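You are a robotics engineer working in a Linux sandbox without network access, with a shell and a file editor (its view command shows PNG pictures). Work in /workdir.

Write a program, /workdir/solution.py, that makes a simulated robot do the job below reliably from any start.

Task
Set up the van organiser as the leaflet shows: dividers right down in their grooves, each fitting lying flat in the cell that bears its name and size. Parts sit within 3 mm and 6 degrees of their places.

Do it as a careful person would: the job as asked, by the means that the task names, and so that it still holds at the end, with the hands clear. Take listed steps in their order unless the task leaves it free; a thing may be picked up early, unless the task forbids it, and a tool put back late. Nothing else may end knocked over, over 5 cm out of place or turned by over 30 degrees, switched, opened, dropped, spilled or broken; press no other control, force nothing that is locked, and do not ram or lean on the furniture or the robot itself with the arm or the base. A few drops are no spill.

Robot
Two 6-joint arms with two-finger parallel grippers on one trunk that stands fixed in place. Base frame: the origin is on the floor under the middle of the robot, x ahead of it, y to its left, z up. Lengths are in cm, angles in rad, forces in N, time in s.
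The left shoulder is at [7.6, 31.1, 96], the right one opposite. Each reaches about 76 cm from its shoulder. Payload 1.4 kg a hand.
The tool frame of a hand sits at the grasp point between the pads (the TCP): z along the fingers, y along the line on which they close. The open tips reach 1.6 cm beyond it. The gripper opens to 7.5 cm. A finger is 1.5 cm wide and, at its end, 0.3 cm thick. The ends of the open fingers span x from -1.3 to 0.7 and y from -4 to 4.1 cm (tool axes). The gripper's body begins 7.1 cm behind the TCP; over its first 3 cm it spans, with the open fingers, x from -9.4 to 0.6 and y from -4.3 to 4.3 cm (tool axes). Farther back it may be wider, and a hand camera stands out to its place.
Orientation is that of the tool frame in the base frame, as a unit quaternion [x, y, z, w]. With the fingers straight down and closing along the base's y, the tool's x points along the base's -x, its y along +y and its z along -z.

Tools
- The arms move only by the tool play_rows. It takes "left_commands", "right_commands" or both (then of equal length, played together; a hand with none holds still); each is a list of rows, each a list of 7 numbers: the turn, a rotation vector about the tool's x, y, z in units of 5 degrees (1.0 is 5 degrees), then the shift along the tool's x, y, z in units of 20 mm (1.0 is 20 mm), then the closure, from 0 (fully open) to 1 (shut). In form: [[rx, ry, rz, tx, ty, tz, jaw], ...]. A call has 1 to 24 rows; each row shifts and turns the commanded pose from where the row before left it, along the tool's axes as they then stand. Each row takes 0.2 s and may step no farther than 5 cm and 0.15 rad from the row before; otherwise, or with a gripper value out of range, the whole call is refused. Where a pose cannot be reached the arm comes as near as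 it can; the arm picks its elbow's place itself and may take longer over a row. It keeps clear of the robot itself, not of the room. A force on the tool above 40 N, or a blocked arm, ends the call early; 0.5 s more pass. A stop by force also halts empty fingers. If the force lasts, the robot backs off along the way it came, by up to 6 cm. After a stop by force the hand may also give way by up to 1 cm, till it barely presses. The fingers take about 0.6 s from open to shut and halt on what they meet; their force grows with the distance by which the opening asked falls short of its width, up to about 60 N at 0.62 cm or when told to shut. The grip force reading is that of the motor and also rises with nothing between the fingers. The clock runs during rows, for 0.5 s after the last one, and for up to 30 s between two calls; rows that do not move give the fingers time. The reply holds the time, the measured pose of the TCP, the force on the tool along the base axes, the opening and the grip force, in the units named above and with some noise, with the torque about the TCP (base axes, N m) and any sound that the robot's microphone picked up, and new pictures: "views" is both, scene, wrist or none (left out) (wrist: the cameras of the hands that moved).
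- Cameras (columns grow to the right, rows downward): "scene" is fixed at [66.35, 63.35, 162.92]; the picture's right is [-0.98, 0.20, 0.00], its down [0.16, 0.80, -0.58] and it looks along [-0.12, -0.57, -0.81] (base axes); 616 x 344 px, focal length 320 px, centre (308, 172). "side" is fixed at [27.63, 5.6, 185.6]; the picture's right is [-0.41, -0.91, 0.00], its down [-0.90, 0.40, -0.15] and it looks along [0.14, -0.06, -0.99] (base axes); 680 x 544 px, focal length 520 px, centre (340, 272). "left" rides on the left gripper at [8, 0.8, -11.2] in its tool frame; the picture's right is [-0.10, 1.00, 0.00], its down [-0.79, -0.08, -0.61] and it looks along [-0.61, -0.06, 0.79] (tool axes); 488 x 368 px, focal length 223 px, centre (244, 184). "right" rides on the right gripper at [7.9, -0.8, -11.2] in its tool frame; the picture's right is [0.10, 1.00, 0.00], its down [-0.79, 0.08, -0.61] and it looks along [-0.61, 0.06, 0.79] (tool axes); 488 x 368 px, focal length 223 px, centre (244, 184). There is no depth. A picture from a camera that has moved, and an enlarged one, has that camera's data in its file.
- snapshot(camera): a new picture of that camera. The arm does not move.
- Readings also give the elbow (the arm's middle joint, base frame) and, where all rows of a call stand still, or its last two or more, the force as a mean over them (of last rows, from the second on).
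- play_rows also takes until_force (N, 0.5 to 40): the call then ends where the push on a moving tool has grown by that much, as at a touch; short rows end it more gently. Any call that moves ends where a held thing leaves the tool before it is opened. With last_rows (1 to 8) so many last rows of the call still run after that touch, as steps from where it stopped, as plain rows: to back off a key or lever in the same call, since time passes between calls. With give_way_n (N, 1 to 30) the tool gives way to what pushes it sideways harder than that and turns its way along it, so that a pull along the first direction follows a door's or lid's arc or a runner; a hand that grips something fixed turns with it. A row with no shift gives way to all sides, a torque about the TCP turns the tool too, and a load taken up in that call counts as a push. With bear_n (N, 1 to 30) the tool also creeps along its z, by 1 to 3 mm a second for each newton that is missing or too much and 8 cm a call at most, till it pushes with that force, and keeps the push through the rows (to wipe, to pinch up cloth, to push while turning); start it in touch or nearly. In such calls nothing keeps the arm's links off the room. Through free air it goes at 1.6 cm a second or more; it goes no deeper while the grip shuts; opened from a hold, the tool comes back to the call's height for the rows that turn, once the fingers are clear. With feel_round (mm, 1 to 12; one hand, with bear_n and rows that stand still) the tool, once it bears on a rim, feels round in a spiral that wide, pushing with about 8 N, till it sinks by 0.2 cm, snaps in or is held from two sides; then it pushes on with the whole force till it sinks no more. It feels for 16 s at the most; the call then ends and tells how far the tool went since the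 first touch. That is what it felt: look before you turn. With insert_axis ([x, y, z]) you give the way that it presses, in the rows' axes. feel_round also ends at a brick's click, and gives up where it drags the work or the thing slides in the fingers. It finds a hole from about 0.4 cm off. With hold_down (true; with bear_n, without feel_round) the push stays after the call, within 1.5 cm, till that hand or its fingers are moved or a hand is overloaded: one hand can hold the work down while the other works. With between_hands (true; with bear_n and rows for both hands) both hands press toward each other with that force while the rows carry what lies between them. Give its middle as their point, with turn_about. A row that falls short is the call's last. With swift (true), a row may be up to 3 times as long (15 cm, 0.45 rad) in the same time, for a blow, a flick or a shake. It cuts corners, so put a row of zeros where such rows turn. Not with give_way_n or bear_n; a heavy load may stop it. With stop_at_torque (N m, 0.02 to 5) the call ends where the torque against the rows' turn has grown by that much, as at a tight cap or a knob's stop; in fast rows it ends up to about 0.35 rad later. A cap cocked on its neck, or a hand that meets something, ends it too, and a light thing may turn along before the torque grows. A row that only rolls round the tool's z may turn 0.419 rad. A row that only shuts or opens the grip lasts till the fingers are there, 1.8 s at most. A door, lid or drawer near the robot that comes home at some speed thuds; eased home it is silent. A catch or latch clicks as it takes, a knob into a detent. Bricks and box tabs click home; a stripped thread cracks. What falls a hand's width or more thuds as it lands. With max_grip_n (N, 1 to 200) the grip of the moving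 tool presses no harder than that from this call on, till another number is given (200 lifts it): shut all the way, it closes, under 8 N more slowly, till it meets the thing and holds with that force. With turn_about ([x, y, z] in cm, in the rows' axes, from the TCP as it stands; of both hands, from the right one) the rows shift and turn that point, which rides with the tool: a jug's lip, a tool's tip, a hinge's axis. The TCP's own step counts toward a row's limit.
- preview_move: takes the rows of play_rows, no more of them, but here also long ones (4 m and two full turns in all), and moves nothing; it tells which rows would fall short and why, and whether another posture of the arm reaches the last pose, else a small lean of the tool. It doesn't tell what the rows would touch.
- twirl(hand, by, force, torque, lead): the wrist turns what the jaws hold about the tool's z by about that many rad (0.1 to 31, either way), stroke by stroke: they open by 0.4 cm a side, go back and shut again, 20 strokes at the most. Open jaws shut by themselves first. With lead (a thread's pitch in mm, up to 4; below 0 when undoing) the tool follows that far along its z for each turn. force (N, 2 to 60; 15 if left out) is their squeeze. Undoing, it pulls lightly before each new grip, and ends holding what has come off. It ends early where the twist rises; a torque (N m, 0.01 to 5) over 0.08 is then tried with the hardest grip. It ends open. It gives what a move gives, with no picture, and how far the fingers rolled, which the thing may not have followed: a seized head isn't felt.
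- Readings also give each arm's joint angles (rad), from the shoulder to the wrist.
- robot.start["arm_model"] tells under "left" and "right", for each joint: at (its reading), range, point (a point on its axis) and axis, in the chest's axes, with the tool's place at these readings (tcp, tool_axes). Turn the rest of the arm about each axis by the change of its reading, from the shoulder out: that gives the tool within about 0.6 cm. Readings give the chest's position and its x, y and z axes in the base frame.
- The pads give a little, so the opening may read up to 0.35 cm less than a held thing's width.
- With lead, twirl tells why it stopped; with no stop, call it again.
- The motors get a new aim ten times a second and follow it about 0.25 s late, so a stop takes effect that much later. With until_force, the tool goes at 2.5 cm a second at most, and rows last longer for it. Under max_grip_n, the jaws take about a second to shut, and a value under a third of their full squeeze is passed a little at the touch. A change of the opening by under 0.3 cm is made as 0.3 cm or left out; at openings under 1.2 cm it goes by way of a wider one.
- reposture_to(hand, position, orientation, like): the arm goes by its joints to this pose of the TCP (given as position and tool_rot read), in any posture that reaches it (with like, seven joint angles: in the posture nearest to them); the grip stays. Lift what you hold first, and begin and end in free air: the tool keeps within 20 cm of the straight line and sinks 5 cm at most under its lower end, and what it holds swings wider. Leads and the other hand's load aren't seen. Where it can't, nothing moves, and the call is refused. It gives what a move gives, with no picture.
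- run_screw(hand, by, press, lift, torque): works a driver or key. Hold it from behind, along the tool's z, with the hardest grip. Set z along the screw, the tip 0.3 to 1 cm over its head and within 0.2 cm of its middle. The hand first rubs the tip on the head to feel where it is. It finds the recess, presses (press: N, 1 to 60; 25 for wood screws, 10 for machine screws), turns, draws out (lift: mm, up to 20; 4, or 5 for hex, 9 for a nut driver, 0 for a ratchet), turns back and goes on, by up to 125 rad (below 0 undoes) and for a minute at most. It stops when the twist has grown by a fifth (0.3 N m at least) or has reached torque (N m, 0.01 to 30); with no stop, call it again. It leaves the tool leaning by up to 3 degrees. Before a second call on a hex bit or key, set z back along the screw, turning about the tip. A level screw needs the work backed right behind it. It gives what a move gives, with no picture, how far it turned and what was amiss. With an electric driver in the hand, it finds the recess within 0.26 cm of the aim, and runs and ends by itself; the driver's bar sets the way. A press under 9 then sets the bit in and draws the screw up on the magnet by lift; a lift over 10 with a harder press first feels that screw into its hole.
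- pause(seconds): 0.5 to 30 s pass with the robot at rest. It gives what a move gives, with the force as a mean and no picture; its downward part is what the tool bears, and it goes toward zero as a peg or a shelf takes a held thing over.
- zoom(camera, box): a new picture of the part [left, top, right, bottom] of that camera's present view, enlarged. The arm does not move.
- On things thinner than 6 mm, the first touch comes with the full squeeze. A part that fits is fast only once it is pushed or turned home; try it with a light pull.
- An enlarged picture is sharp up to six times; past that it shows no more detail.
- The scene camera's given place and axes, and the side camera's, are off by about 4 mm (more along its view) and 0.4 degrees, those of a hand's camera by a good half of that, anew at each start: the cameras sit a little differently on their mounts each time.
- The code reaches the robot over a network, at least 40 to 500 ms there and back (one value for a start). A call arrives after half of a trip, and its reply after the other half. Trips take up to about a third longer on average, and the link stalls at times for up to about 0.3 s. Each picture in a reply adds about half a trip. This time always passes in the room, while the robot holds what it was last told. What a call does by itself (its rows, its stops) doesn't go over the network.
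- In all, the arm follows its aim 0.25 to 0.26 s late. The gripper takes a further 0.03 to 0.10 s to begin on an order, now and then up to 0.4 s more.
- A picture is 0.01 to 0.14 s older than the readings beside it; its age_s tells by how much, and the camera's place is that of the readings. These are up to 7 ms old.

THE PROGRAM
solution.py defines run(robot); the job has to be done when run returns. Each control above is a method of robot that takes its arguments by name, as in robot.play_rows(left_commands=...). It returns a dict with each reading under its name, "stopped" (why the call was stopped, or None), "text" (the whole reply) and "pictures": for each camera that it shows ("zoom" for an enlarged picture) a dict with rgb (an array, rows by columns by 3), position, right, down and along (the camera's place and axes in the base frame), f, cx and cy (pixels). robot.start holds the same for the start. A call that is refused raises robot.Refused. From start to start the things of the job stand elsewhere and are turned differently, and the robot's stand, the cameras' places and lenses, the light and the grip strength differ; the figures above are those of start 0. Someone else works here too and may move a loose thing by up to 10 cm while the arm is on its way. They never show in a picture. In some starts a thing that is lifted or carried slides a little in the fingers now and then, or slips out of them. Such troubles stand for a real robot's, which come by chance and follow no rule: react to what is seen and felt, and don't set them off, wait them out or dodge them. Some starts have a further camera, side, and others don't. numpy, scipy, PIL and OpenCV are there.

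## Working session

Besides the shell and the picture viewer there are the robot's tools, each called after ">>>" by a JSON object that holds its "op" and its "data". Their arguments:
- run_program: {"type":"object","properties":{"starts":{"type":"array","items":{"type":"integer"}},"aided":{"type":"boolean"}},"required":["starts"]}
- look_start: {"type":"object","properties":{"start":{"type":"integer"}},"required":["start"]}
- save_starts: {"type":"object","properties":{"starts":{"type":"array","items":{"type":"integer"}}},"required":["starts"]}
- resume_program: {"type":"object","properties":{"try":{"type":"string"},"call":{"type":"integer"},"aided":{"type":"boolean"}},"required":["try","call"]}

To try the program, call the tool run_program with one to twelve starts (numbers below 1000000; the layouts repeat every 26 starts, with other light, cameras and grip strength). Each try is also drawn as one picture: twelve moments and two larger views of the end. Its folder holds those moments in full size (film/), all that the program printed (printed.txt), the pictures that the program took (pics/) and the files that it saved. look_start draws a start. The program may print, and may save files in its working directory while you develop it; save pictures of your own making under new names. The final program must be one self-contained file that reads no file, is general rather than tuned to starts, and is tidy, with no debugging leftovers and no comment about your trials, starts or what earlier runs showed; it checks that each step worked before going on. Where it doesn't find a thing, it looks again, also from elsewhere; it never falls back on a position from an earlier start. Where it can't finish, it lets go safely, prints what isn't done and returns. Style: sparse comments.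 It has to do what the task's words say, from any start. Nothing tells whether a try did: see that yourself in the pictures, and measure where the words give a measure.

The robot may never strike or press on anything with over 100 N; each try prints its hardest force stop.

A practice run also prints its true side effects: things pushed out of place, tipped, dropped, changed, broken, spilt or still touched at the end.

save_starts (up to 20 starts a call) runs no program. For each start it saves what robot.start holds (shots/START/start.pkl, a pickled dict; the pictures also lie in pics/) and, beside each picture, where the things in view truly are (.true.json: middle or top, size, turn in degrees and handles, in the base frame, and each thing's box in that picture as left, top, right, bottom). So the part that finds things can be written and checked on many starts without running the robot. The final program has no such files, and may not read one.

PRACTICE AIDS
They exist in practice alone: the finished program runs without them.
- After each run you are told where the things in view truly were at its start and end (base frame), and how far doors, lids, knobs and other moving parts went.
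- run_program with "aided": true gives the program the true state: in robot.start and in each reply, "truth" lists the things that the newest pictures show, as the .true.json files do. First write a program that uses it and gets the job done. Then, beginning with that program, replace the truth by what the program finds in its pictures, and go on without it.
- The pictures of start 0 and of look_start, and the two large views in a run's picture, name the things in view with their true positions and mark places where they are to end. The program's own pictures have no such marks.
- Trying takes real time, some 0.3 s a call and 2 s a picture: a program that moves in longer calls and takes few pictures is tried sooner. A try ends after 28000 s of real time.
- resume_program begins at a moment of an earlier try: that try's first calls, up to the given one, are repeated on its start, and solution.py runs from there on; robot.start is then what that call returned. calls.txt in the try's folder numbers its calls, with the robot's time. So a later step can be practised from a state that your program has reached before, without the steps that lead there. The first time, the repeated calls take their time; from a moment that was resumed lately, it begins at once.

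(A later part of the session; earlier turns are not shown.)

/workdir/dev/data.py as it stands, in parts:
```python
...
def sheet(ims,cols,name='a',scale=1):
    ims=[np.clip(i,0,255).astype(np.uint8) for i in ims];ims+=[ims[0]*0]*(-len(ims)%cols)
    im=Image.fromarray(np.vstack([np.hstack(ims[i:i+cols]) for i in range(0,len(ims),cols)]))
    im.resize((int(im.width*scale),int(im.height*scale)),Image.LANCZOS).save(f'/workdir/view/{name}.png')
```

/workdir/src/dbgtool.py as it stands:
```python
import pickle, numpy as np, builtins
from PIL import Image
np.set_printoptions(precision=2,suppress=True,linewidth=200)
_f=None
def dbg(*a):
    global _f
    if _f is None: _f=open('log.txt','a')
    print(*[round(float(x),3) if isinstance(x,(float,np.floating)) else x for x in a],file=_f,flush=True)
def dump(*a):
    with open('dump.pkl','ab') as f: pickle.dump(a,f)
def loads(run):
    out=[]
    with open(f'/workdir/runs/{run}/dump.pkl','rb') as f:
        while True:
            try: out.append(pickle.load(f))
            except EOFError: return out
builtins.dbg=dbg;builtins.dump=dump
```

```bash
cd /workdir; grep -v '^ \[' runs/012_start4/log.txt | cut -c1-170 | head -120
```

```text
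origin [56.3 -3.  73.2] [56.5 -3.  73.2]
      look right [ 2.79 13.82  6.97] [363 367 479 483]
      look right [-2.45 -3.35  1.81] [376 380 492 496]
      look right [-1.53  0.82 -3.25] [434 434 557 557]
      look right [ 0.77 -0.13  0.61] [317 322 441 455]
      look right [-1.15 -0.8   0.05] [395 395 521 521]
      look right [ 0.3   0.26 -0.04] [302 306 386 419]
      look right [1.85 0.21 0.09] [366 374 469 477]
      look right [-0.42  2.35 -0.29] [ 88  89 178 179]
      look right [-0.35 -0.53 -0.4 ] [344 344 467 467]
      look left [-3.27 -1.95 -4.19] [448 451 564 568]
      look left [0.41 0.06 2.61] [445 479 562 596]
      look left [-1.13  1.45 -3.35] [442 443 558 567]
      look left [-0.04 -0.63  1.05] [303 303 432 433]
      look left [-0.65  0.67  0.6 ] [402 406 533 537]
      look left [-0.96  0.09 -0.15] [344 347 475 486]
      look left [ 2.35 -1.24  1.19] [398 403 505 510]
      look left [-0.38 -0.16 -0.3 ] [339 345 372 378]
leaflet 107.747 20.0 -8.0 -1.0
spots [[-14.6 -30.3   1.3  27.6  21.6  16.9  13.7  23.7  17.8  12.4   9.8]
PUT divider left 1.4 False from [-8.5 23.   1.8] to [-5.   9.   2.2] w 0.2 z [ 0.31  0.   -0.95] 158.5
      look left [-1.56 -0.25  0.9 ] [191 210 284 309]
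    1 measure divider 0.91 d [-0.8  0.1 -0.3  0.5  0.1  0.1] ERR [-0.8  0.1 -0.3] yaw 0.1 tilt 0/0
      look left [0.19 0.22 0.4 ] [145 163 195 229]
    2 measure divider 0.90 d [ 0.4 -0.  -0.1 -0.3  0.  -0. ] ERR [-0.4  0.1 -0.4] yaw 0.1 tilt 0/0
    at [ 0.1  0.4  0.2 -0.2 -0.5 -0.1]
    shut 0.13 0.2 [ 0.2  0.9  0.1 -0.2 -0.5 -0.2]
      look left [-0.18  0.61  0.14] [321 330 466 477]
    3 grip divider 0.65 d [ 1.3 -0.3  1.5 -0.1 -1.3  1. ] ERR [ 1.1 -0.   1.3] yaw 0.3 tilt 1/0
      look left [ 0.3  -0.14  0.15] [307 314 450 460]
    4 grip divider 0.66 d [-0.  -0.1  0.3 -0.  -1.3 -0.1] ERR [1.2 0.3 1.6] yaw 0.1 tilt 2/0
    over [ 0.5 -0.1  0.7  0.1 -0.5  0.3]
    down [-0.3 -0.5 31.8 -0.3 -0.4 -0.7] [-2.8, 0.9, 14.5]
      look left [-0.63  0.06 -0.16] [272 279 403 411]
    5 measure divider 0.04 d [-0.2 -4.4  0.1 -0.3  0.   0.4] ERR [ 14.3  -5.4 -19.9] yaw 0.4 tilt 0/28
PUT divider right 0.3 True from [-5.   9.   2.2] to [  5.  -12.    2.2] w 0.2 z [ 0.56  0.   -0.83] 90.3
      look right [-0.52 -1.61 -0.17] [211 258 308 372]
    6 measure divider 0.01 d [ 0.   0.2  0.   0.   0.  -0. ] ERR [  4.5 -12.8  -2. ] yaw -85.0 tilt 0/90
TROUBLE divider the divider has moved
PUT divider right 0.3 True from [-5.   9.   2.2] to [  5.  -12.    2.2] w 0.2 z [ 0.56  0.   -0.83] 222.9
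      look right [-0.73 -0.41 -0.33] [207 250 303 367]
    7 measure divider 0.01 d [-0.  -0.1 -0.  -0.   0.  -0. ] ERR [  4.5 -13.1  -2. ] yaw -85.0 tilt 0/90
TROUBLE divider the divider has moved
PUT divider right 0.3 True from [-5.   9.   2.2] to [  5.  -12.    2.2] w 0.2 z [ 0.56  0.   -0.83] 227.1
      look right [-0.08 -0.26 -0.01] [204 250 302 369]
    8 measure divider 0.01 d [-0.  -0.1 -0.  -0.   0.  -0. ] ERR [  4.5 -13.1  -2. ] yaw -85.0 tilt 0/90
TROUBLE divider the divider has moved
PUT divider left 2.3 True from [-8.5 26.4  1.8] to [ 5.  -3.   2.2] w 0.2 z [ 0.72  0.   -0.69] 212.3
    9 measure divider 0.72 d [ 1.4  0.1 -0.   0.1  0.   0.1] ERR [ 1.4  0.1 -0. ] yaw 0.1 tilt 0/0
    10 measure divider 0.72 d [ 0.6  0.  -0.   0.1  0.  -0.1] ERR [ 2.   0.1 -0. ] yaw 0.0 tilt 0/0
    at [ 1.9  0.1  0.7  0.2 -0.2  0.3]
    shut 0.13 0.2 [ 1.4  0.3  0.6  0.1 -0.4  0.4]
      look left [-0.34  0.59  0.83] [142 143 232 236]
    11 grip divider 0.44 d [-0.4  0.1  0.2  0.2  1.8  0.8] ERR [ 2.   0.6 -1.8] yaw 0.9 tilt 2/1
      look left [ 0.03 -0.26 -1.36] [ 69  69 127 157]
    12 grip divider 0.00 d [ 0.1 -2.7  0.8 -2.5 -2.1 -3.8] ERR [ 2.1 -1.4 -0.9] yaw -2.8 tilt 3/1
    over [-0.2 -0.1 -3.  -0.1  0.3 -0.3]
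    down [ 3.7 -0.6 10.8 -0.1 -1.2  0.5] [-3.4, 4.4, 4.8]
      look left [-3.1  1.8  0.2] [128 129 198 222]
    13 measure divider 0.55 d [-1.1 -2.5 -0.   0.2 -0.  -1.1] ERR [ -3.6  -1.5 -13. ] yaw -1.1 tilt 0/3
PUT divider left 0.5 True from [-8.5 29.8  1.8] to [5.  6.  2.2] w 0.2 z [ 0.62  0.   -0.79] 284.3
    14 measure divider 0.91 d [-1.   0.7 -0.2  0.2  0.1 -0. ] ERR [-1.   0.7 -0.2] yaw -0.0 tilt 0/0
    15 measure divider 0.88 d [ 0.4 -0.1  0.1 -0.  -0.   0.1] ERR [-0.5  0.6 -0.1] yaw 0.0 tilt 0/0
    at [-0.1 -0.1 -0.3  0.1 -0.7  0. ]
    shut 0.13 0.2 [-0.7  0.  -0.2  0.1 -0.8 -0. ]
      look left [-0.81  0.98  0.31] [139 140 230 236]
    16 grip divider 0.45 d [-0.  -0.1  1.  -0.   3.5  0.6] ERR [-0.3  0.9 -0.3] yaw 0.9 tilt 3/0
      look left [-0.72  0.13 -0.5 ] [129 135 206 225]
    17 grip divider 0.51 d [ 0.5 -0.3  1.  -0.3 -1.2 -0.1] ERR [-0.2  1.4  0.3] yaw -0.1 tilt 1/3
    over [-0.5  0.3  0.5 -0.2 -0.3  0.3]
    down [ 2.1 -1.3 10.9 -0.3 -1.   0. ] [-7.0, 4.4, 4.4]
      look left [-0.37  0.27  0.62] [141 148 223 239]
    18 measure divider 0.59 d [-0.5 -1.9  0.   0.1 -0.  -0.8] ERR [ -3.    0.1 -11. ] yaw -0.8 tilt 0/3
PUT divider left 0.5 True from [-8.5 33.2  1.8] to [-5.  -6.   2.2] w 0.2 z [ 0.62  0.   -0.79] 321.8
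    19 measure divider 0.92 d [-3.9  0.6 -0.4  0.3  0.1  0. ] ERR [-3.9  0.6 -0.4] yaw 0.0 tilt 0/0
    20 measure divider 0.89 d [1.2 0.7 0.  0.  0.  0. ] ERR [-2.7  1.3 -0.3] yaw 0.0 tilt 0/0
    at [-0.3 -0.2 -1.1  0.   0.1  0. ]
    shut 0.13 0.2 [-0.8 -0.2 -0.7  0.  -0.1 -0. ]
      look left [-0.89  1.97  0.62] [181 200 268 319]
    21 grip divider 0.43 d [ 0.1 -0.1  1.3  0.2  4.   0.4] ERR [-2.5  1.2  0.8] yaw 0.2 tilt 4/0
      look left [-1.53  0.95 -1.3 ] [ 90  91 205 229]
    22 grip divider 0.53 d [ 0.3 -0.1  0.4  0.  -0.5 -0.2] ERR [-2.4  1.2  0.8] yaw -0.1 tilt 0/4
    over [-0.1 -0.2 -0.4  0.5 -0.7 -0.1]
    down [ 11.1 -10.4  29.5  -2.1  -3.2   0.3] [-0.6, 0.3, 8.9]
      look left [-6.4   4.63  0.94] [ 98 100 201 230]
    23 measure divider 0.00 d [0. 0. 0. 0. 0. 0.] ERR [-13.5  11.  -18. ] yaw 0.0 tilt 0/26
PUT divider left 0.2 True from [-8.5 36.6  1.8] to [-5.   3.   2.2] w 0.2 z [ 0.37  0.   -0.93] 354.3
    24 measure divider 0.92 d [-1.7  0.1 -0.3  0.6  0.1  0.1] ERR [-1.7  0.1 -0.3] yaw 0.1 tilt 1/0
    25 measure divider 0.89 d [ 0.1 -0.4 -0.1 -0.3  0.  -0.2] ERR [-1.6 -0.3 -0.4] yaw -0.1 tilt 0/0
    at [ 0.6 -0.2 -0.1 -0.   0.4 -0. ]
    shut 0.13 0.2 [-0.7  0.  -0.8 -0.1  0.2  0.1]
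      look left [-4.52  5.68 -0.54] [204 279 355 434]
    26 grip divider 0.47 d [ 1.9 -1.4  1.6 -2.9  0.6 -1.1] ERR [-4.9  3.3  2.4] yaw -2.4 tilt 3/1
      look left [-2.23  2.37 -1.24] [189 246 334 400]
    27 grip divider 0.61 d [ 0.2 -0.   0.   0.5 -2.2 -0.4] ERR [-5.5  2.4  2.9] yaw -2.5 tilt 2/3
    over [-0.2 -0.2  0.7  0.8 -1.3 -0.1]
    down [ 2.  -4.9 13.4 -0.7 -0.9 -0.7] [0.1, -1.4, 5.2]
      look left [-3.55  4.25 -2.46] [207 269 359 425]
    28 measure divider 0.90 d [ 0.2 -2.   0.  -0.2  0.   0.3] ERR [-6.3  5.   0. ] yaw -0.7 tilt 0/0
PUT divider left 0.1 True from [-8.5 40.   1.8] to [-5.  12.   2.2] w 0.2 z [ 0.24  0.   -0.97] 397.9
    29 measure divider 0.92 d [ 0.7  2.  -0.3  0.6  0.1  0.1] ERR [ 0.7  2.  -0.3] yaw 0.1 tilt 1/0
    30 measure divider 0.95 d [-0.2 -0.3 -0.3 -0.2  0.1 -0.2] ERR [ 0.5  1.6 -0.6] yaw -0.1 tilt 0/0
    at [-0.9  0.2 -0.1  0.2 -0.1  0. ]
    shut 0.13 0.2 [-0.9  0.3  0.2  0.1 -0.1  0. ]
      look left [-2.03  4.3   0.26] [195 225 317 359]
    31 grip divider 0.47 d [ 1.4 -0.4  0.1 -3.3 -2.1 -0.6] ERR [-3.7  4.7  2.6] yaw -2.2 tilt 4/0
      look left [-1.63  1.87 -1.05] [168 217 286 337]
    32 grip divider 0.51 d [ 1.4  1.2 -1.5  1.8 -2.9 -0.3] ERR [-2.2  5.3  4.1] yaw -2.2 tilt 4/3
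    over [-0.2 -0.6 -0.8  2.2 -1.3 -0.3]
    down [ 0.5 -1.  34.1 -0.1 -0.4 -0.4] [0.7, -1.1, 13.0]
      look left [-0.7   2.34 -1.28] [174 210 269 315]
    33 measure divider 0.20 d [ 0.5 -0.9  0.  -0.3 -0.   0.2] ERR [ -3.    5.1 -22. ] yaw -0.8 tilt 0/21
    34 measure cross 22 0.87 d [-0.8 -2.1  0.2  0.  -0.2 -0.8] ERR [-0.3 -1.   0.2] yaw 0.1 tilt 0/0
PUT cross 22 right 6.8 False from [-14.4 -30.1   1.3] to [-14.5 -19.    1.3] w 2.596 z [ 0.26 -0.01 -0.96] 451.3
    35 measure cross 22 0.80 d [-2.2 -0.4 -1.7 -0.1  0.5  0.2] ERR [ 1.8 -1.6 -1.5] yaw 0.3 tilt 0/0
    36 measure cross 22 0.77 d [-0.6  0.3 -0.1  0.2  0.3 -0.3] ERR [ 2.2 -2.1 -1.6] yaw 0.0 tilt 1/0
    at [ 0.7  0.  -0.4 -0.8  0.2  0.1]
    shut 2.48 2.596 [ 0.8  0.5 -0.3 -0.9  0.2  0.5]
    37 grip cross 22 0.70 d [-0.7  0.4 -0.1  0.3  0.1 -0.5] ERR [ 2.6 -0.8 -1.5] yaw 0.3 tilt 0/1
    38 grip cross 22 0.73 d [ 0.  -0.   0.  -0.2  0.  -0.1] ERR [ 2.2 -0.6 -2. ] yaw 0.1 tilt 0/1
```

View /workdir/runs/012_start4/film.png

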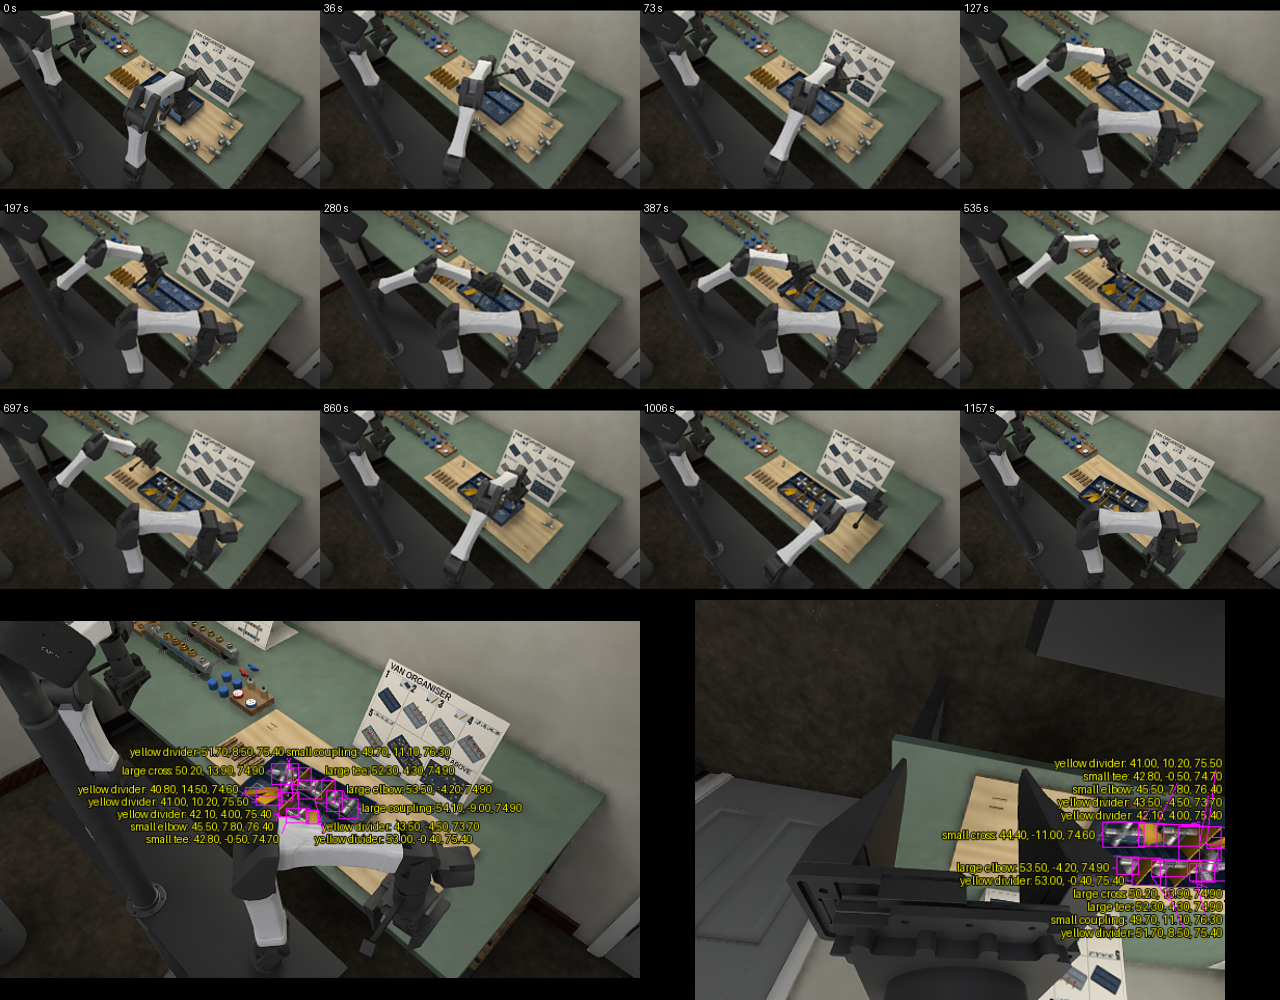

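```bash
cd /workdir; grep -v '^ \[' runs/012_start9/log.txt | cut -c1-150 | sed -n '22,400p' | grep -v look | head -150
```

```text
spots [[-13.1 -26.4   1.3  27.2  21.7  16.2  13.5  23.7  17.6  12.8   9.6]
PUT divider left 1.4 False from [-8.5 23.   1.8] to [-5.   9.   2.2] w 0.2 z [ 0.24  0.   -0.97] 146.5
    1 measure divider 0.91 d [-0.4  0.1 -0.3  0.3  0.1  0.1] ERR [-0.4  0.1 -0.3] yaw 0.1 tilt 0/0
    2 measure divider 0.91 d [ 0.3 -0.  -0.2 -0.   0.1  0. ] ERR [-0.1  0.1 -0.5] yaw 0.1 tilt 0/0
    at [ 0.5 -0.   0.9  0.1  0.4 -0. ]
    shut 0.14 0.2 [ 0.3 -0.1  0.8  0.1  0.4 -0. ]
    3 grip divider 0.68 d [ 1.4 -0.3  1.5 -0.2 -0.9  0.6] ERR [ 1.6  0.6 -0.4] yaw 0.8 tilt 1/0
    4 grip divider 0.65 d [ 0.  -0.1  0.1 -0.1 -0.9 -0.1] ERR [ 1.9  0.4 -0.7] yaw 0.8 tilt 1/0
    over [ 0.2 -0.  -0.2 -0.3 -0.8 -0.3]
    down [-4.3  1.1 32.3 -0.1 -0.1 -0.2] [3.0, -0.9, 15.3]
    5 measure divider 0.07 d [-0.6 -2.4  0.   0.3  0.   0.3] ERR [  3.9  -2.4 -18. ] yaw 0.3 tilt 0/25
PUT divider right 0.3 True from [-5.   9.   2.2] to [  5.  -12.    2.2] w 0.2 z [ 0.56  0.   -0.83] 78.2
    6 measure divider 0.30 d [-9.9  0.8 -0.5 -0.1  0.1 -0. ] ERR [ -5.4   0.8 -18.5] yaw -0.0 tilt 0/25
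TROUBLE divider the divider has moved
PUT divider right 0.3 True from [-5.   9.   2.2] to [  5.  -12.    2.2] w 0.2 z [ 0.56  0.   -0.83] 213.7
    7 measure divider 0.61 d [-7.6 -0.  -0.4 -0.2  0.1 -0.1] ERR [ -3.1  -0.  -18.4] yaw -0.1 tilt 0/25
    8 measure divider 0.42 d [-0.4  0.4 -0.   0.2 -0.   0.6] ERR [ -3.5   0.4 -18.4] yaw 0.5 tilt 0/25
TROUBLE divider the divider has moved
PUT divider right 0.3 True from [-5.8  9.   2.2] to [  5.  -12.    2.2] w 0.2 z [ 0.56 -0.   -0.83] 222.4
    9 measure divider 0.45 d [-1.4  0.3 -0.1  0.1  0.   0.5] ERR [ -4.5   0.3 -18.5] yaw 0.3 tilt 0/25
TROUBLE divider the divider has moved
PUT divider left 1.1 True from [-8.5 26.4  1.8] to [ 5.  -3.   2.2] w 0.2 z [ 0.72  0.   -0.69] 202.5
    10 measure divider 0.70 d [0.9 0.1 0.  0.1 0.  0. ] ERR [0.9 0.1 0. ] yaw 0.0 tilt 0/0
    11 measure divider 0.84 d [ 2.1  0.5  0.3 -0.1 -0.1  0. ] ERR [3.1 0.6 0.3] yaw 0.1 tilt 0/0
    at [-0.9 -0.3  0.3  0.3  0.2  0.1]
    shut 0.14 0.2 [-0.8 -0.   0.3  0.3  0.3  0.2]
    12 grip divider 0.40 d [-0.4 -0.   0.2  0.1 -0.3  0.7] ERR [ 3.1  0.2 -0.4] yaw 0.9 tilt 0/0
    13 grip divider 0.55 d [ 0.2 -0.2  1.  -0.1 -2.  -0.2] ERR [3.1 0.3 1.3] yaw 1.1 tilt 2/1
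    over [-2.8  2.2 -4.5  1.3 -1.   0.1]
    down [ 3.9 -7.4  7.4 -1.2 -1.6 -0.4] [-16.2, 12.8, 2.0]
    14 measure divider 0.66 d [-1.5 -6.   0.   0.4  0.  -1.4] ERR [-3.  2.  0.] yaw -0.4 tilt 0/3
PUT divider left 0.4 True from [-8.5 29.8  1.8] to [5.  6.  2.2] w 0.2 z [ 0.62  0.   -0.79] 279.3
    15 measure divider 0.86 d [ 0.6  1.1 -0.   0.2  0.  -0. ] ERR [ 0.6  1.1 -0. ] yaw -0.0 tilt 0/0
    16 measure divider 0.68 d [ 0.  -0.5  0.4 -0.2 -0.2 -0.1] ERR [0.6 0.5 0.3] yaw -0.2 tilt 0/0
    at [-0.2  0.4 -0.8  0.1 -0.2  0.1]
    shut 0.14 0.2 [-1.   0.1 -0.7  0.2 -0.4  0.1]
    17 grip divider 0.43 d [ 0.  -0.1  1.2  0.2  3.3  0.3] ERR [-0.1  1.4  1. ] yaw 1.0 tilt 3/0
    18 grip divider 0.48 d [ 0.3 -0.1  0.4  0.1 -1.   0. ] ERR [0.7 1.4 0.4] yaw 1.1 tilt 1/3
    over [-0.6 -0.2  0.5  0.5 -1.  -0.4]
    down [ 2.  -1.3 10.9  0.1 -0.9 -0.1] [-13.8, 6.8, 5.2]
    19 measure divider 0.66 d [-0.9 -1.9 -0.   0.1 -0.  -1. ] ERR [ -2.4   0.1 -11. ] yaw 0.0 tilt 0/3
PUT divider left 0.4 True from [-8.5 33.2  1.8] to [-5.  -6.   2.2] w 0.2 z [ 0.62  0.   -0.79] 322.3
    20 measure divider 0.94 d [-1.4  1.1 -0.3  0.3  0.1 -0. ] ERR [-1.4  1.1 -0.3] yaw -0.0 tilt 0/0
    21 measure divider 0.86 d [ 0.8 -0.   0.1  0.  -0.  -0.1] ERR [-0.6  1.1 -0.2] yaw -0.1 tilt 0/0
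    at [ 1.2  0.3  0.4  0.1 -0.  -0.2]
    shut 0.14 0.2 [ 1.3  0.4  0.4  0.1  0.  -0.2]
    22 grip divider 0.56 d [-0.3 -0.   0.5  0.3  2.6  0.6] ERR [-0.2  1.8 -0.4] yaw 0.7 tilt 2/1
    23 grip divider 0.68 d [ 0.2 -0.   0.3 -0.   0.8 -0.1] ERR [-1.   1.4 -0.3] yaw 0.9 tilt 1/3
    over [-0.4 -0.2  0.1 -0.   0.2 -0.1]
    down [-0.4 -0.7 13.2  0.1 -0.4  0.1] [3.0, -4.5, 9.1]
    24 measure divider 0.46 d [-0.3 -2.4  0.   0.2 -0.  -0.9] ERR [ -1.8  -0.4 -14. ] yaw 0.1 tilt 0/4
PUT divider left 0.1 True from [-8.5 36.6  1.8] to [-5.   3.   2.2] w 0.2 z [ 0.37  0.   -0.93] 360.7
    25 measure divider 0.88 d [-1.1  0.9 -0.3  0.5  0.1 -0.1] ERR [-1.1  0.9 -0.3] yaw -0.1 tilt 1/0
    26 measure divider 0.86 d [ 1.2 -0.2  0.1 -0.3 -0.   0.1] ERR [ 0.2  0.7 -0.3] yaw 0.0 tilt 0/0
    at [ 1.  -0.1  1.2  0.   0.2 -0.1]
    shut 0.14 0.2 [ 0.1 -0.1  0.4  0.   0.  -0.1]
    27 grip divider 0.74 d [ 2.2  0.4  0.1  0.2 -0.7  1.3] ERR [ 1.1  1.9 -0.8] yaw 1.6 tilt 1/0
    28 grip divider 0.73 d [-0.2 -0.2  0.4 -0.3 -0.7 -0.3] ERR [ 0.6  1.4 -1. ] yaw 0.8 tilt 1/1
    over [-0.4 -0.4 -1.4 -0.2 -1.  -0.2]
    down [ 1.7 -1.8 31.8 -0.4 -1.2 -0.1] [-8.4, 5.0, 11.4]
    29 measure divider 0.37 d [-0.  -7.9  0.2  0.4 -0.  -1. ] ERR [ -0.5  -3.9 -34.8] yaw -0.0 tilt 0/1
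PUT divider left 0.1 True from [-8.5 40.   1.8] to [-5.  12.   2.2] w 0.2 z [ 0.24  0.   -0.97] 405.1
    30 measure divider 0.87 d [-0.9  0.6 -0.5  0.6  0.2 -0.1] ERR [-0.9  0.6 -0.5] yaw -0.1 tilt 1/0
    31 measure divider 0.91 d [ 0.3 -0.4 -0.2 -0.   0.1 -0. ] ERR [-0.6  0.2 -0.7] yaw -0.1 tilt 1/0
    at [ 1.1  0.   1.   0.1  0.5 -0.2]
    shut 0.14 0.2 [ 0.2  0.2  1.1  0.1  0.3 -0.1]
    32 grip divider 0.43 d [ 2.7  0.   1.  -0.1 -0.6  0.4] ERR [-0.7  0.7 -1.7] yaw 0.4 tilt 1/1
    33 grip divider 0.45 d [ 0.  -0.   0.  -0.  -0.4  0.1] ERR [-0.   0.6 -1.3] yaw 0.1 tilt 1/0
    over [ 0.  -0.1 -0.8  0.1 -0.8 -0.2]
    down [ 1.2 -1.5 33.  -0.5 -1.  -0.1] [-3.3, 1.1, 15.0]
    34 measure divider 0.10 d [-1.4 -2.9 -0.   0.3 -0.  -0.9] ERR [-9.9  5.1 -1. ] yaw 67.1 tilt 0/91
    35 measure cross 22 0.91 d [ 0.4  0.8 -0.4 -0.2  0.1  0.5] ERR [-1.1 -1.4 -0.4] yaw 0.4 tilt 0/0
PUT cross 22 left 4.7 False from [-13.1 -26.3   1.3] to [ 3.5 38.   1.3] w 2.596 z [ 0.57 -0.51 -0.65] 452.6
    36 measure cross 22 0.75 d [ 1.2  1.4  0.7 -0.6  0.5  0. ] ERR [-1.4  0.4  0.3] yaw 0.4 tilt 1/0
    37 measure cross 22 0.71 d [-0.1 -0.2  0.8 -0.   0.1 -0.3] ERR [-1.3  0.2  1.1] yaw 0.1 tilt 1/0
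    at [ 3.9  0.8  0.7  0.3 -0.9 -0. ]
    shut 2.48 2.596 [ 3.9  0.7  0.7  0.3 -0.9 -0. ]
    38 grip cross 22 0.61 d [-0.1 -0.2  0.5 -0.3 -0.4  0.4] ERR [-0.9  1.6 -0.4] yaw 1.2 tilt 1/2
    39 grip cross 22 0.74 d [ 0.  -0.1  0.1  1.1  0.1 -0.6] ERR [-0.7  0.5  0.7] yaw 0.5 tilt 2/2
    down [ 1.1 -0.8  0.8 -0.1  0.4 -0.2] [4.3, 1.6, -6.1]
    40 measure cross 22 0.69 d [ 2.4 -0.1 -0.6  1.4 -0.1  1.1] ERR [-1.5  1.4 -0.6] yaw 0.1 tilt 1/0
    41 measure cross 22 0.82 d [-0.5 -1.1 -0.4 -1.1 -0.1  0.1] ERR [-0.3  1.1 -1.1] yaw 0.2 tilt 0/0
PUT cross 22 left 2.0 True from [ 3.6 38.2  1.2] to [ 5.  12.   1.7] w 2.596 z [ 0.52  0.14 -0.84] 527.7
    42 measure cross 22 0.82 d [-0.9 -0.2  0.5 -0.7 -0.   0.1] ERR [ 0.1  0.3 -0.6] yaw 0.3 tilt 1/0
    43 measure cross 22 0.76 d [ 0.5  0.2 -0.3  0.6 -0.1  0.1] ERR [-0.2  0.7 -0.9] yaw 0.4 tilt 0/0
    at [ 0.4  0.1 -0.7 -0.1  0.1  0.2]
    shut 2.45 2.596 [-0.9 -0.1 -0.5 -0.1 -0.2  0.1]
    44 grip cross 22 0.73 d [-0.1  0.5  0.1 -0.6  0.   0.5] ERR [-1.1  0.5 -1.2] yaw 0.7 tilt 1/1
    45 grip cross 22 0.28 d [ 0.5  1.1  1.  -2.9 -2.  -0.5] ERR [-3.3 -0.  -9. ] yaw 0.4 tilt 4/18
    down [-0.2 -4.5  2.  -0.4  0.1 -0.1] [14.0, -4.8, 2.7]
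    46 measure cross 22 0.83 d [ 1.3 -6.5 -0.2 -0.5 -0.  -0.4] ERR [-1.   0.3 -0.3] yaw 0.6 tilt 0/0
    47 measure tee 22 0.86 d [-1.6  2.6 -0.3 -0.4  0.1 -1.9] ERR [-0.1 -1.5 -0.4] yaw -0.2 tilt 0/0
PUT tee 22 right 3.6 True from [ -6.  -36.7   1.3] to [3.7 1.5 1.7] w 2.596 z [ 0.29 -0.67 -0.69] 586.0
    48 measure tee 22 0.91 d [ 0.8  0.5  0.1  0.4 -0.3  0.1] ERR [ 0.7 -2.  -0.1] yaw -0.2 tilt 0/0
    49 measure tee 22 0.87 d [ 0.2 -0.   0.3 -0.1 -0.1 -0.1] ERR [ 0.7 -2.3  0.2] yaw -0.2 tilt 0/0
    at [-0.5  0.9  0.4  0.   0.4  0.1]
    shut 2.45 2.596 [ 0.6 -0.3  0.2  0.3  0.6 -0.2]
    50 grip tee 22 0.95 d [-1.4  0.2 -0.2 -0.  -0.2 -0.6] ERR [0.9 1.  0.3] yaw 0.1 tilt 1/0
    51 grip tee 22 0.94 d [ 0.1 -0.   0.2  0.1  0.2  0.1] ERR [0.  0.5 0.6] yaw 0.0 tilt 0/0
    down [ 0.5  1.2  1.2  0.1 -0.4 -0. ] [-4.9, -3.5, 2.8]
    52 measure tee 22 0.86 d [ 1.3  2.3  0.2  0.2 -0.2 -0.1] ERR [0.8 0.3 0.3] yaw -0.1 tilt 0/0
    53 measure elbow 22 0.91 d [ 0.   0.6 -1.4 -0.1  0.1 -6.2] ERR [ 0.2  0.8 -1.4] yaw 0.3 tilt 0/0
PUT elbow 22 left 4.4 False from [ 6.6 29.8  1.2] to [-14.    3.7   1.3] w 2.596 z [ 0.28 -0.17 -0.94] 649.8
    54 measure elbow 22 0.64 d [ 1.   2.4 -1.9  1.  -0.2  0.1] ERR [ 1.9 -1.2 -3.5] yaw 0.4 tilt 1/0
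    55 measure elbow 22 0.67 d [ 0.6  1.  -0.9  0.3  0.1 -0.2] ERR [ 2.5 -2.1 -4.5] yaw 0.2 tilt 1/0
    at [ 0.3  0.4 -0.5 -0.2 -0.2 -0. ]
    shut 2.48 2.596 [ 0.3  0.5 -0.1 -0.1 -0.2  0.1]
    56 grip elbow 22 0.71 d [ 1.4  0.5  1.3  0.5  0.8 -1.4] ERR [  1.1 -14.6  -2.4] yaw -3.1 tilt 2/2
    57 grip elbow 22 0.71 d [ 0.1  0.3  0.2  0.7  0.2 -0.1] ERR [  1.4 -12.2  -2.8] yaw -2.5 tilt 1/1
    down [-1.5 -0.1 -0.3 -0.7  0.2 -0.1] [-5.9, 3.6, 1.5]
    58 measure elbow 22 0.77 d [ -1.9 -12.8  -0.1  -0.3  -1.9   3. ] ERR [ -7.1 -19.    0.3] yaw -2.0 tilt 2/0
    59 measure elbow 22 0.11 d [ 2.  -2.2  5.4 12.8 17.6 -1.7] ERR [ -8.2 -20.5  -0.9] yaw -5.3 tilt 20/0
    60 measure elbow 22 0.13 d [ -6.3  -4.   -2.6 -21.9  -3.   -0.3] ERR [-13.2 -15.1   3. ] yaw -3.7 tilt 23/0
TROUBLE elbow 22 lost
    61 measure coupling 22 0.14 d [-1.5 -0.5  3.8 -4.5 19.2 -3.6] ERR [ -22.6 -280.8  728.1] yaw 85.4 tilt 19/132
    62 measure coupling 22 0.15 d [ -1.6   2.8   2.    3.1 -24.2   4.3] ERR [ -23.8 -277.7  726.4] yaw -86.2 tilt 24/132
TROUBLE coupling 22 lost
    63 measure cross 15 0.89 d [-0.4 -4.4  0.5  0.9 -0.2 -0.4] ERR [-0.  -2.1  0.2] yaw 0.3 tilt 1/0
PUT cross 15 right 1.9 True from [  4.5 -38.9   1. ] to [ -5.  -12.    1.4] w 1.93 z [ 0.42 -0.   -0.91] 726.9
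    64 measure cross 15 0.78 d [-1.  -0.8 -0.1 -0.6  0.5  0.2] ERR [ 1.  -1.2  0.1] yaw 0.6 tilt 0/0
    65 measure cross 15 0.76 d [ 0.1  0.3 -0.3 -0.1  0.2  0.1] ERR [ 0.9 -1.5 -0.2] yaw 0.6 tilt 1/0
    at [-0.4  0.1  0.2 -0.   0.1  0.3]
    shut 1.8 1.93 [-0.5 -0.2  0.6 -0.  -0.   0.3]
    66 grip cross 15 0.74 d [ 0.1 -0.   0.5 -0.  -0.1  0. ] ERR [ 0.1 -4.7 -0.7] yaw 1.4 tilt 2/1
    67 grip cross 15 0.79 d [ 0.6 -0.  -0.1 -0.3 -2.4  0.1] ERR [ 0.8 -5.1 -0.8] yaw 0.8 tilt 3/1
    down [-3.1  6.9  6.3  1.5  2.5 -0.8] [-2.0, 1.3, 8.5]
    68 measure cross 15 0.56 d [ 8.8  6.9  0.1 -6.  -6.8 -2.1] ERR [ 4.4 -9.8 -0.2] yaw 1.2 tilt 9/0
    69 measure tee 15 0.83 d [-2.1 -0.7  0.6 -0.1  0.2  0.2] ERR [ 1.9 -2.   0.2] yaw -0.3 tilt 0/0
PUT tee 15 right 6.3 False from [ 19.5 -31.8  -0.2] to [-15.2 -14.2   1. ] w 1.93 z [ 0.75  0.17 -0.64] 777.8
    70 measure tee 15 0.76 d [ 0.3  0.6 -0.4 -0.6 -0.5 -0.1] ERR [ 1.3 -1.8 -0.1] yaw -0.4 tilt 1/0
    71 measure tee 15 0.72 d [ 0.3 -1.7  0.3 -0.   0.  -0.3] ERR [ 3.  -1.2  0.2] yaw -0.7 tilt 1/0
    at [ 0.2 -0.4  0.1 -0.1 -0.4 -0.1]
    shut 1.8 1.93 [-2.4 -0.7  0.5  0.  -1.1  0.3]
    72 grip tee 15 0.73 d [ 0.7  0.3 -0.3  2.2 -0.9  2.7] ERR [ 0.8  1.2 -1.5] yaw 2.3 tilt 3/1
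    73 grip tee 15 0.82 d [-0.5  2.2  0.6 -0.2  0.7 -1.4] ERR [-1.9  1.6 -1.7] yaw 0.7 tilt 1/2
    down [ 0.   0.6  0.2 -0.3 -1.  -0. ] [0.4, 0.2, 4.6]
    74 measure tee 15 0.64 d [ 1.5 -4.3 -3.3 -0.8 -0.4 -0.2] ERR [ 3.5 -0.9 -3.6] yaw -0.2 tilt 1/0
    75 measure tee 15 0.90 d [-1.8  2.8  3.1  0.8  1.2  0.4] ERR [ 0.  -1.  -0.8] yaw 0.2 tilt 1/0
PUT tee 15 right 2.5 True from [-15.1 -14.3   0.9] to [-6.4 -1.5  1.4] w 1.93 z [ 0.14  0.22 -0.97] 831.3
    76 measure tee 15 0.93 d [-0.4 -1.  -0.7  0.  -0.3 -0.1] ERR [ 0.7 -1.8 -1.4] yaw 0.1 tilt 1/0
    77 measure tee 15 0.91 d [ 0.  -0.2  0.2  0.2 -0.2 -0.1] ERR [ 0.9 -1.9 -1.2] yaw -0.0 tilt 0/0
    at [ 1.1  1.2 -0.2 -0.1 -0.1  0. ]
    shut 1.8 1.93 [ 0.1  0.5  0.1  0.1 -0.4  0. ]
    78 grip tee 15 0.92 d [ 1.  -0.1  0.2 -0.3 -0.   0.3] ERR [0.1 0.2 0.2] yaw 0.2 tilt 0/1
    79 grip tee 15 0.80 d [-0.2  0.2  2.  -2.5  4.9 -0.5] ERR [-2.  1. -2.] yaw -0.4 tilt 5/8
    down [ 5.7  3.1 21.6  0.4 -1.8 -0.2] [-6.5, -3.4, 13.6]
    80 measure tee 15 0.90 d [-11.8   1.7  -0.   -0.2  -0.1 -19.7] ERR [ -0.1 -13.   -0.3] yaw 3.2 tilt 0/0
    81 measure elbow 15 0.88 d [ 1.6 -1.4  0.5 -0.1  0.7  3.5] ERR [ 1.8 -2.7 -0. ] yaw 0.3 tilt 1/0
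PUT elbow 15 right 5.8 False from [  7.9 -31.5   1. ] to [-13.1 -32.4   1. ] w 1.93 z [ 0.52 -0.08 -0.85] 884.5
    82 measure elbow 15 0.91 d [-0.4  1.2 -0.3 -0.3 -0.7  0.1] ERR [ 0.5 -2.9 -0.1] yaw 0.4 tilt 0/0
```

```bash
cd /workdir; cat > dev/ns.py <<'E'
import sys;from data import *
run=sys.argv[1];ns=[]
for a in sys.argv[2:]: ns+=list(range(int(a.split('-')[0]),int(a.split('-')[-1])+1))
ims=[np.array(Image.open(f'/workdir/runs/{run}/n/{n:03d}.jpg').resize((488,368))) for n in ns]
sheet(ims,min(4,len(ims)),'a',1 if len(ims)>2 else 1.6)
E
cd dev; python3 ns.py 012_start4 1-5 9-13 17-18
```

```text
(no output)
```

View /workdir/view/a.png

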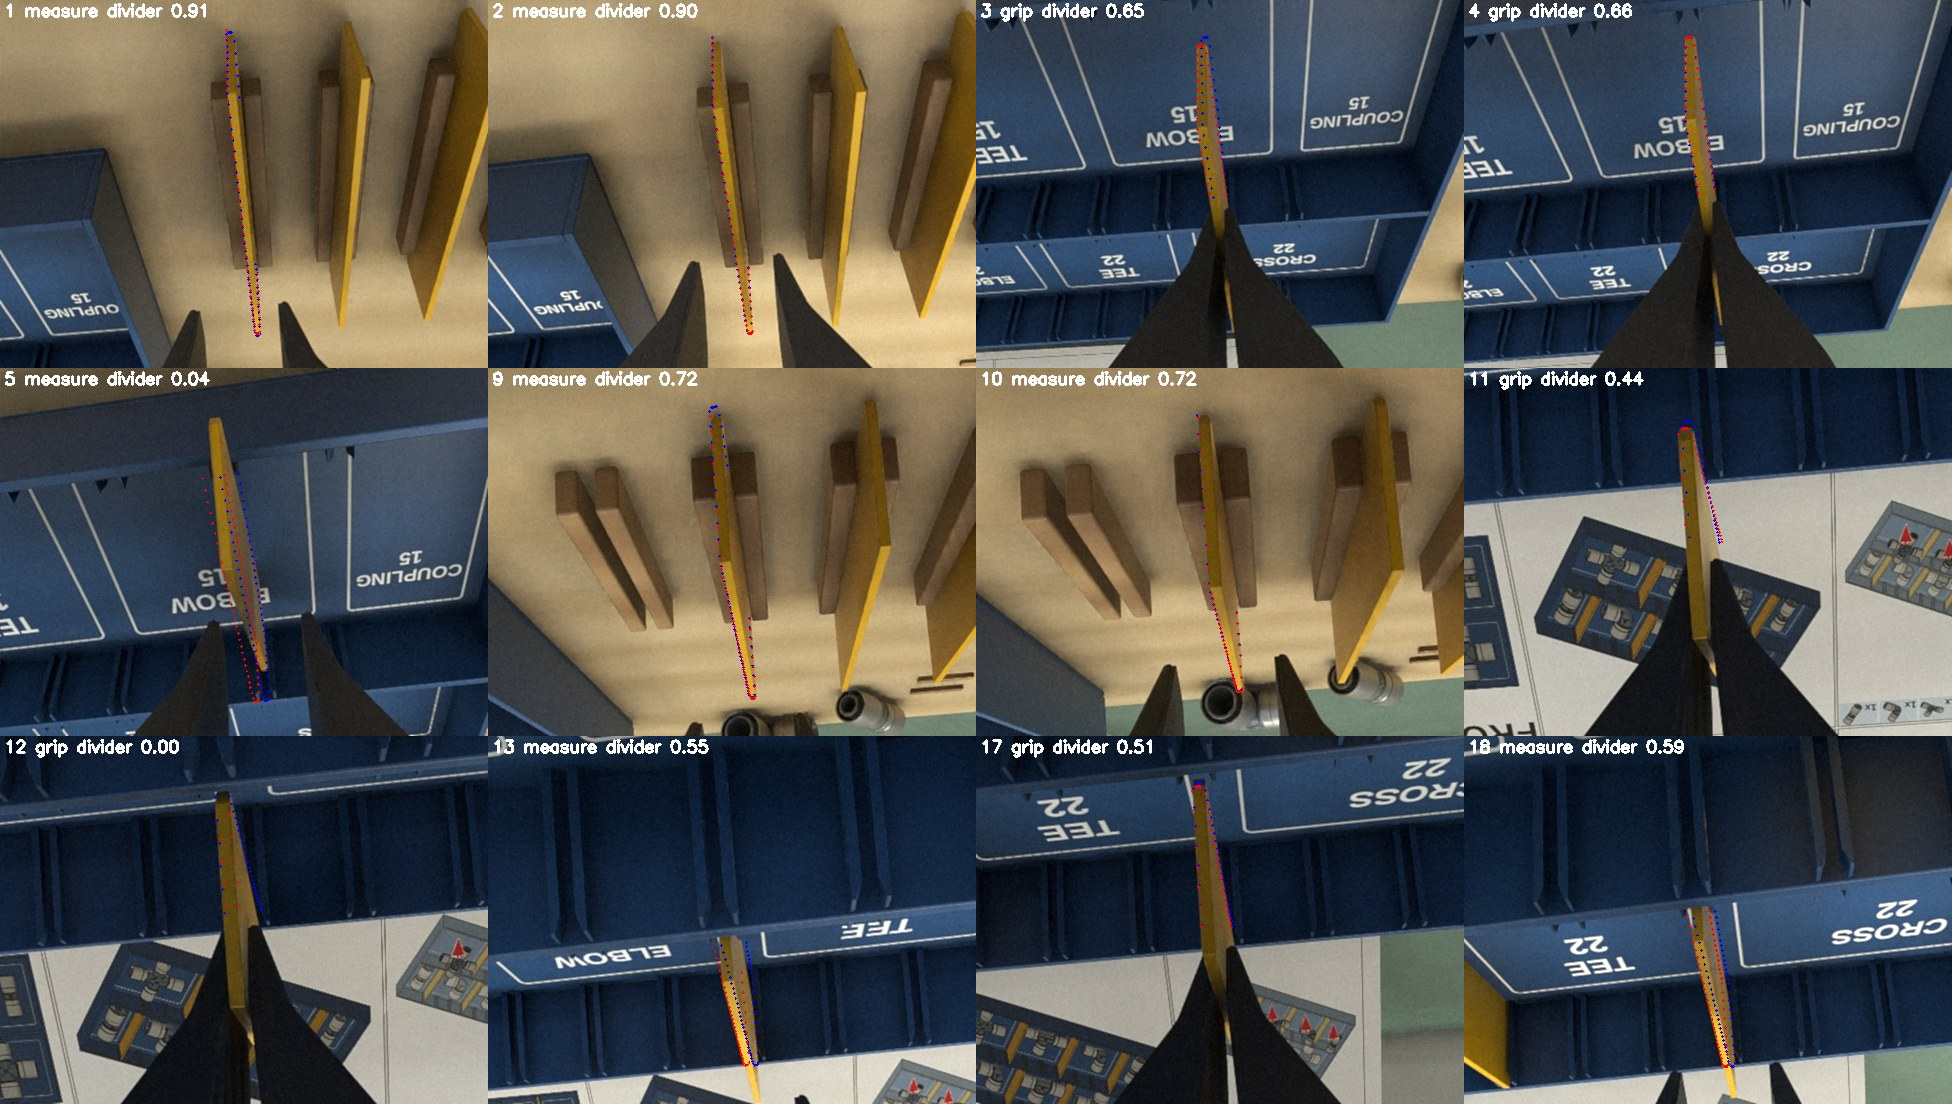

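```bash
cd /workdir; python3 - <<'E'
import sys; sys.path[:0]=['dev','src']
from dbgtool import *
for run in ('012_start9','012_start4'):
  last={}
  for e in loads(run):
    for t in e[5] or []:
        if 'div' in t['name']: continue
        c=np.array(t['centre'])
        if t['name'] in last and np.abs(c-last[t['name']][0]).max()>.25 and t['name'].split()[-1]!=e[8].split()[0]: print(run,e[6],e[7],e[8],'|',t['name'],last[t['name']],'->',c,t['yaw'],t['tilt'])
        last[t['name']]=c,e[6]
E
grep -n -i 'stop' runs/012_start*/log.txt | cut -c1-200; tail -5 runs/012_start9/calls.txt | cut -c1-200; ls runs/012_start9
```

```text
012_start9 19 measure divider | large coupling (array([ 38.2, -39.1,  74.2]), 18) -> [ 39.6 -11.8   1.3] 109.0 132
012_start9 32 grip divider | van organiser (array([56.5, -3.2, 75.2]), 29) -> [57.  -0.7 75.2] -93.0 0
012_start9 68 measure cross 15 | large tee (array([61.4, -1.3, 74.9]), 67) -> [60.9 -2.2 74.9] -91.0 0
012_start9 68 measure cross 15 | van organiser (array([56.9, -0.9, 75.2]), 67) -> [56.3 -1.8 75.2] -93.0 0
012_start9 92 measure elbow 15 | large cross (array([61.6,  8.2, 74.9]), 91) -> [61.3  7.8 74.9] 0.0 0
012_start9 92 measure elbow 15 | large tee (array([60.9, -2.2, 74.9]), 91) -> [60.8 -2.7 74.9] -90.0 0
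012_start9 92 measure elbow 15 | small tee (array([50. , -3.5, 74.6]), 91) -> [49.9 -4.1 74.6] -112.0 0
012_start9 92 measure elbow 15 | small cross (array([ 51.5, -15. ,  74.6]), 91) -> [ 51.6 -15.6  74.6] -93.0 0
012_start9 92 measure elbow 15 | van organiser (array([56.4, -1.9, 75.2]), 91) -> [56.2 -2.5 75.2] -92.0 0
012_start9 98 measure coupling 15 | large cross (array([61.3,  7.8, 74.9]), 97) -> [61.4  7.4 74.9] 0.0 0
012_start9 98 measure coupling 15 | large tee (array([60.8, -2.7, 74.9]), 97) -> [60.9 -3.  74.9] -90.0 0
012_start9 98 measure coupling 15 | small elbow (array([51.7,  5.1, 74.6]), 97) -> [51.7  4.6 74.6] -115.0 0
012_start9 98 measure coupling 15 | small tee (array([49.9, -4.1, 74.6]), 97) -> [50.  -4.6 74.6] -112.0 0
012_start9 98 measure coupling 15 | small cross (array([ 51.6, -15.6,  74.6]), 97) -> [ 51.8 -16.1  74.6] -93.0 0
012_start9 98 measure coupling 15 | van organiser (array([56.2, -2.5, 75.2]), 97) -> [56.3 -2.9 75.2] -92.0 0
012_start4 23 measure divider | van organiser (array([56.5, -3.2, 75.2]), 22) -> [57.  -3.5 75.2] -89.0 0
012_start4 61 grip elbow 22 | large cross (array([61.9,  8.6, 74.9]), 60) -> [61.3  7.4 74.9] -94.0 0
012_start4 61 grip elbow 22 | large tee (array([62. , -1.5, 74.9]), 60) -> [60.6 -2.6 74.9] -93.0 0
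012_start4 61 grip elbow 22 | van organiser (array([57. , -3.6, 75.2]), 58) -> [55.4 -4.3 75.2] -93.0 0
012_start4 63 measure elbow 22 | large cross (array([61.3,  7.4, 74.9]), 62) -> [61.7  8.  74.9] -91.0 0
012_start4 63 measure elbow 22 | large tee (array([60.6, -2.6, 74.9]), 62) -> [61.4 -2.  74.9] -90.0 0
012_start4 63 measure elbow 22 | van organiser (array([55.4, -4.3, 75.2]), 62) -> [56.3 -3.9 75.2] -91.0 0
012_start4 81 measure cross 15 | large tee (array([61.4, -1.9, 74.9]), 80) -> [61.5 -1.6 74.9] -90.0 0
012_start4 81 measure cross 15 | large elbow (array([ 61.2, -10.5,  74.9]), 80) -> [ 61.3 -10.2  74.9] -93.0 0
012_start4 81 measure cross 15 | van organiser (array([56.4, -3.7, 75.2]), 80) -> [56.5 -3.3 75.2] -91.0 0
012_start4 92 grip elbow 15 | large cross (array([61.8,  8.4, 74.9]), 91) -> [50.7 14.3 74.9] -81.0 0
012_start4 92 grip elbow 15 | large tee (array([61.5, -1.6, 74.9]), 91) -> [52.3  4.3 74.9] -81.0 0
012_start4 92 grip elbow 15 | large coupling (array([ 61. , -18.7,  74.9]), 91) -> [54.1 -8.9 74.9] 9.0 152
012_start4 92 grip elbow 15 | small coupling (array([65.9, 29.9, 74.2]), 91) -> [65.6 30.9 74.2] 35.0 132
012_start4 92 grip elbow 15 | small tee (array([51.3, -4.8, 74.7]), 91) -> [42.8 -0.5 74.7] -84.0 3
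012_start4 92 grip elbow 15 | small cross (array([ 51.2, -15.4,  74.6]), 91) -> [ 44.3 -11.   74.6] 97.0 0
012_start4 92 grip elbow 15 | van organiser (array([56.5, -3.3, 75.2]), 91) -> [47.5  1.8 75.2] -82.0 0
012_start4 92 grip elbow 15 | organiser kit board (array([55.3, -3. , 73.2]), 88) -> [54.5 -1.5 73.2] -90.0 0
012_start4 103 grip coupling 15 | large cross (array([50.7, 14.3, 74.9]), 102) -> [51.4 13.7 74.9] -74.0 0
012_start4 104 measure coupling 15 | large cross (array([51.4, 13.7, 74.9]), 103) -> [50.2 13.9 74.9] -62.0 0
runs/012_start4/log.txt:229:STOP right stopped in row 6 (right hand): the force on the tool passed its limit at 40 N (the readings are from after the stop); the commanded pose is now the measured one 
runs/012_start4/log.txt:231:STOP right stopped in row 1 (right hand): the arm was blocked (hand on something outside); the commanded pose is now the measured one []
runs/012_start4/log.txt:233:STOP right stopped in row 2 (right hand): the arm was blocked (hand on something outside); the commanded pose is now the measured one []
runs/012_start4/log.txt:237:STOP right stopped in row 1 (right hand): the force on the tool passed its limit at 40 N (the readings are from after the stop); the commanded pose is now the measured one 
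692 1034.0 s play_rows
693 1035.4 s play_rows
694 1036.2 s play_rows
695 1036.4 s zoom
696 1041.9 s play_rows
calls.txt
dump.pkl
film
film.png
log.txt
n
pics
printed.txt
solution.py
```

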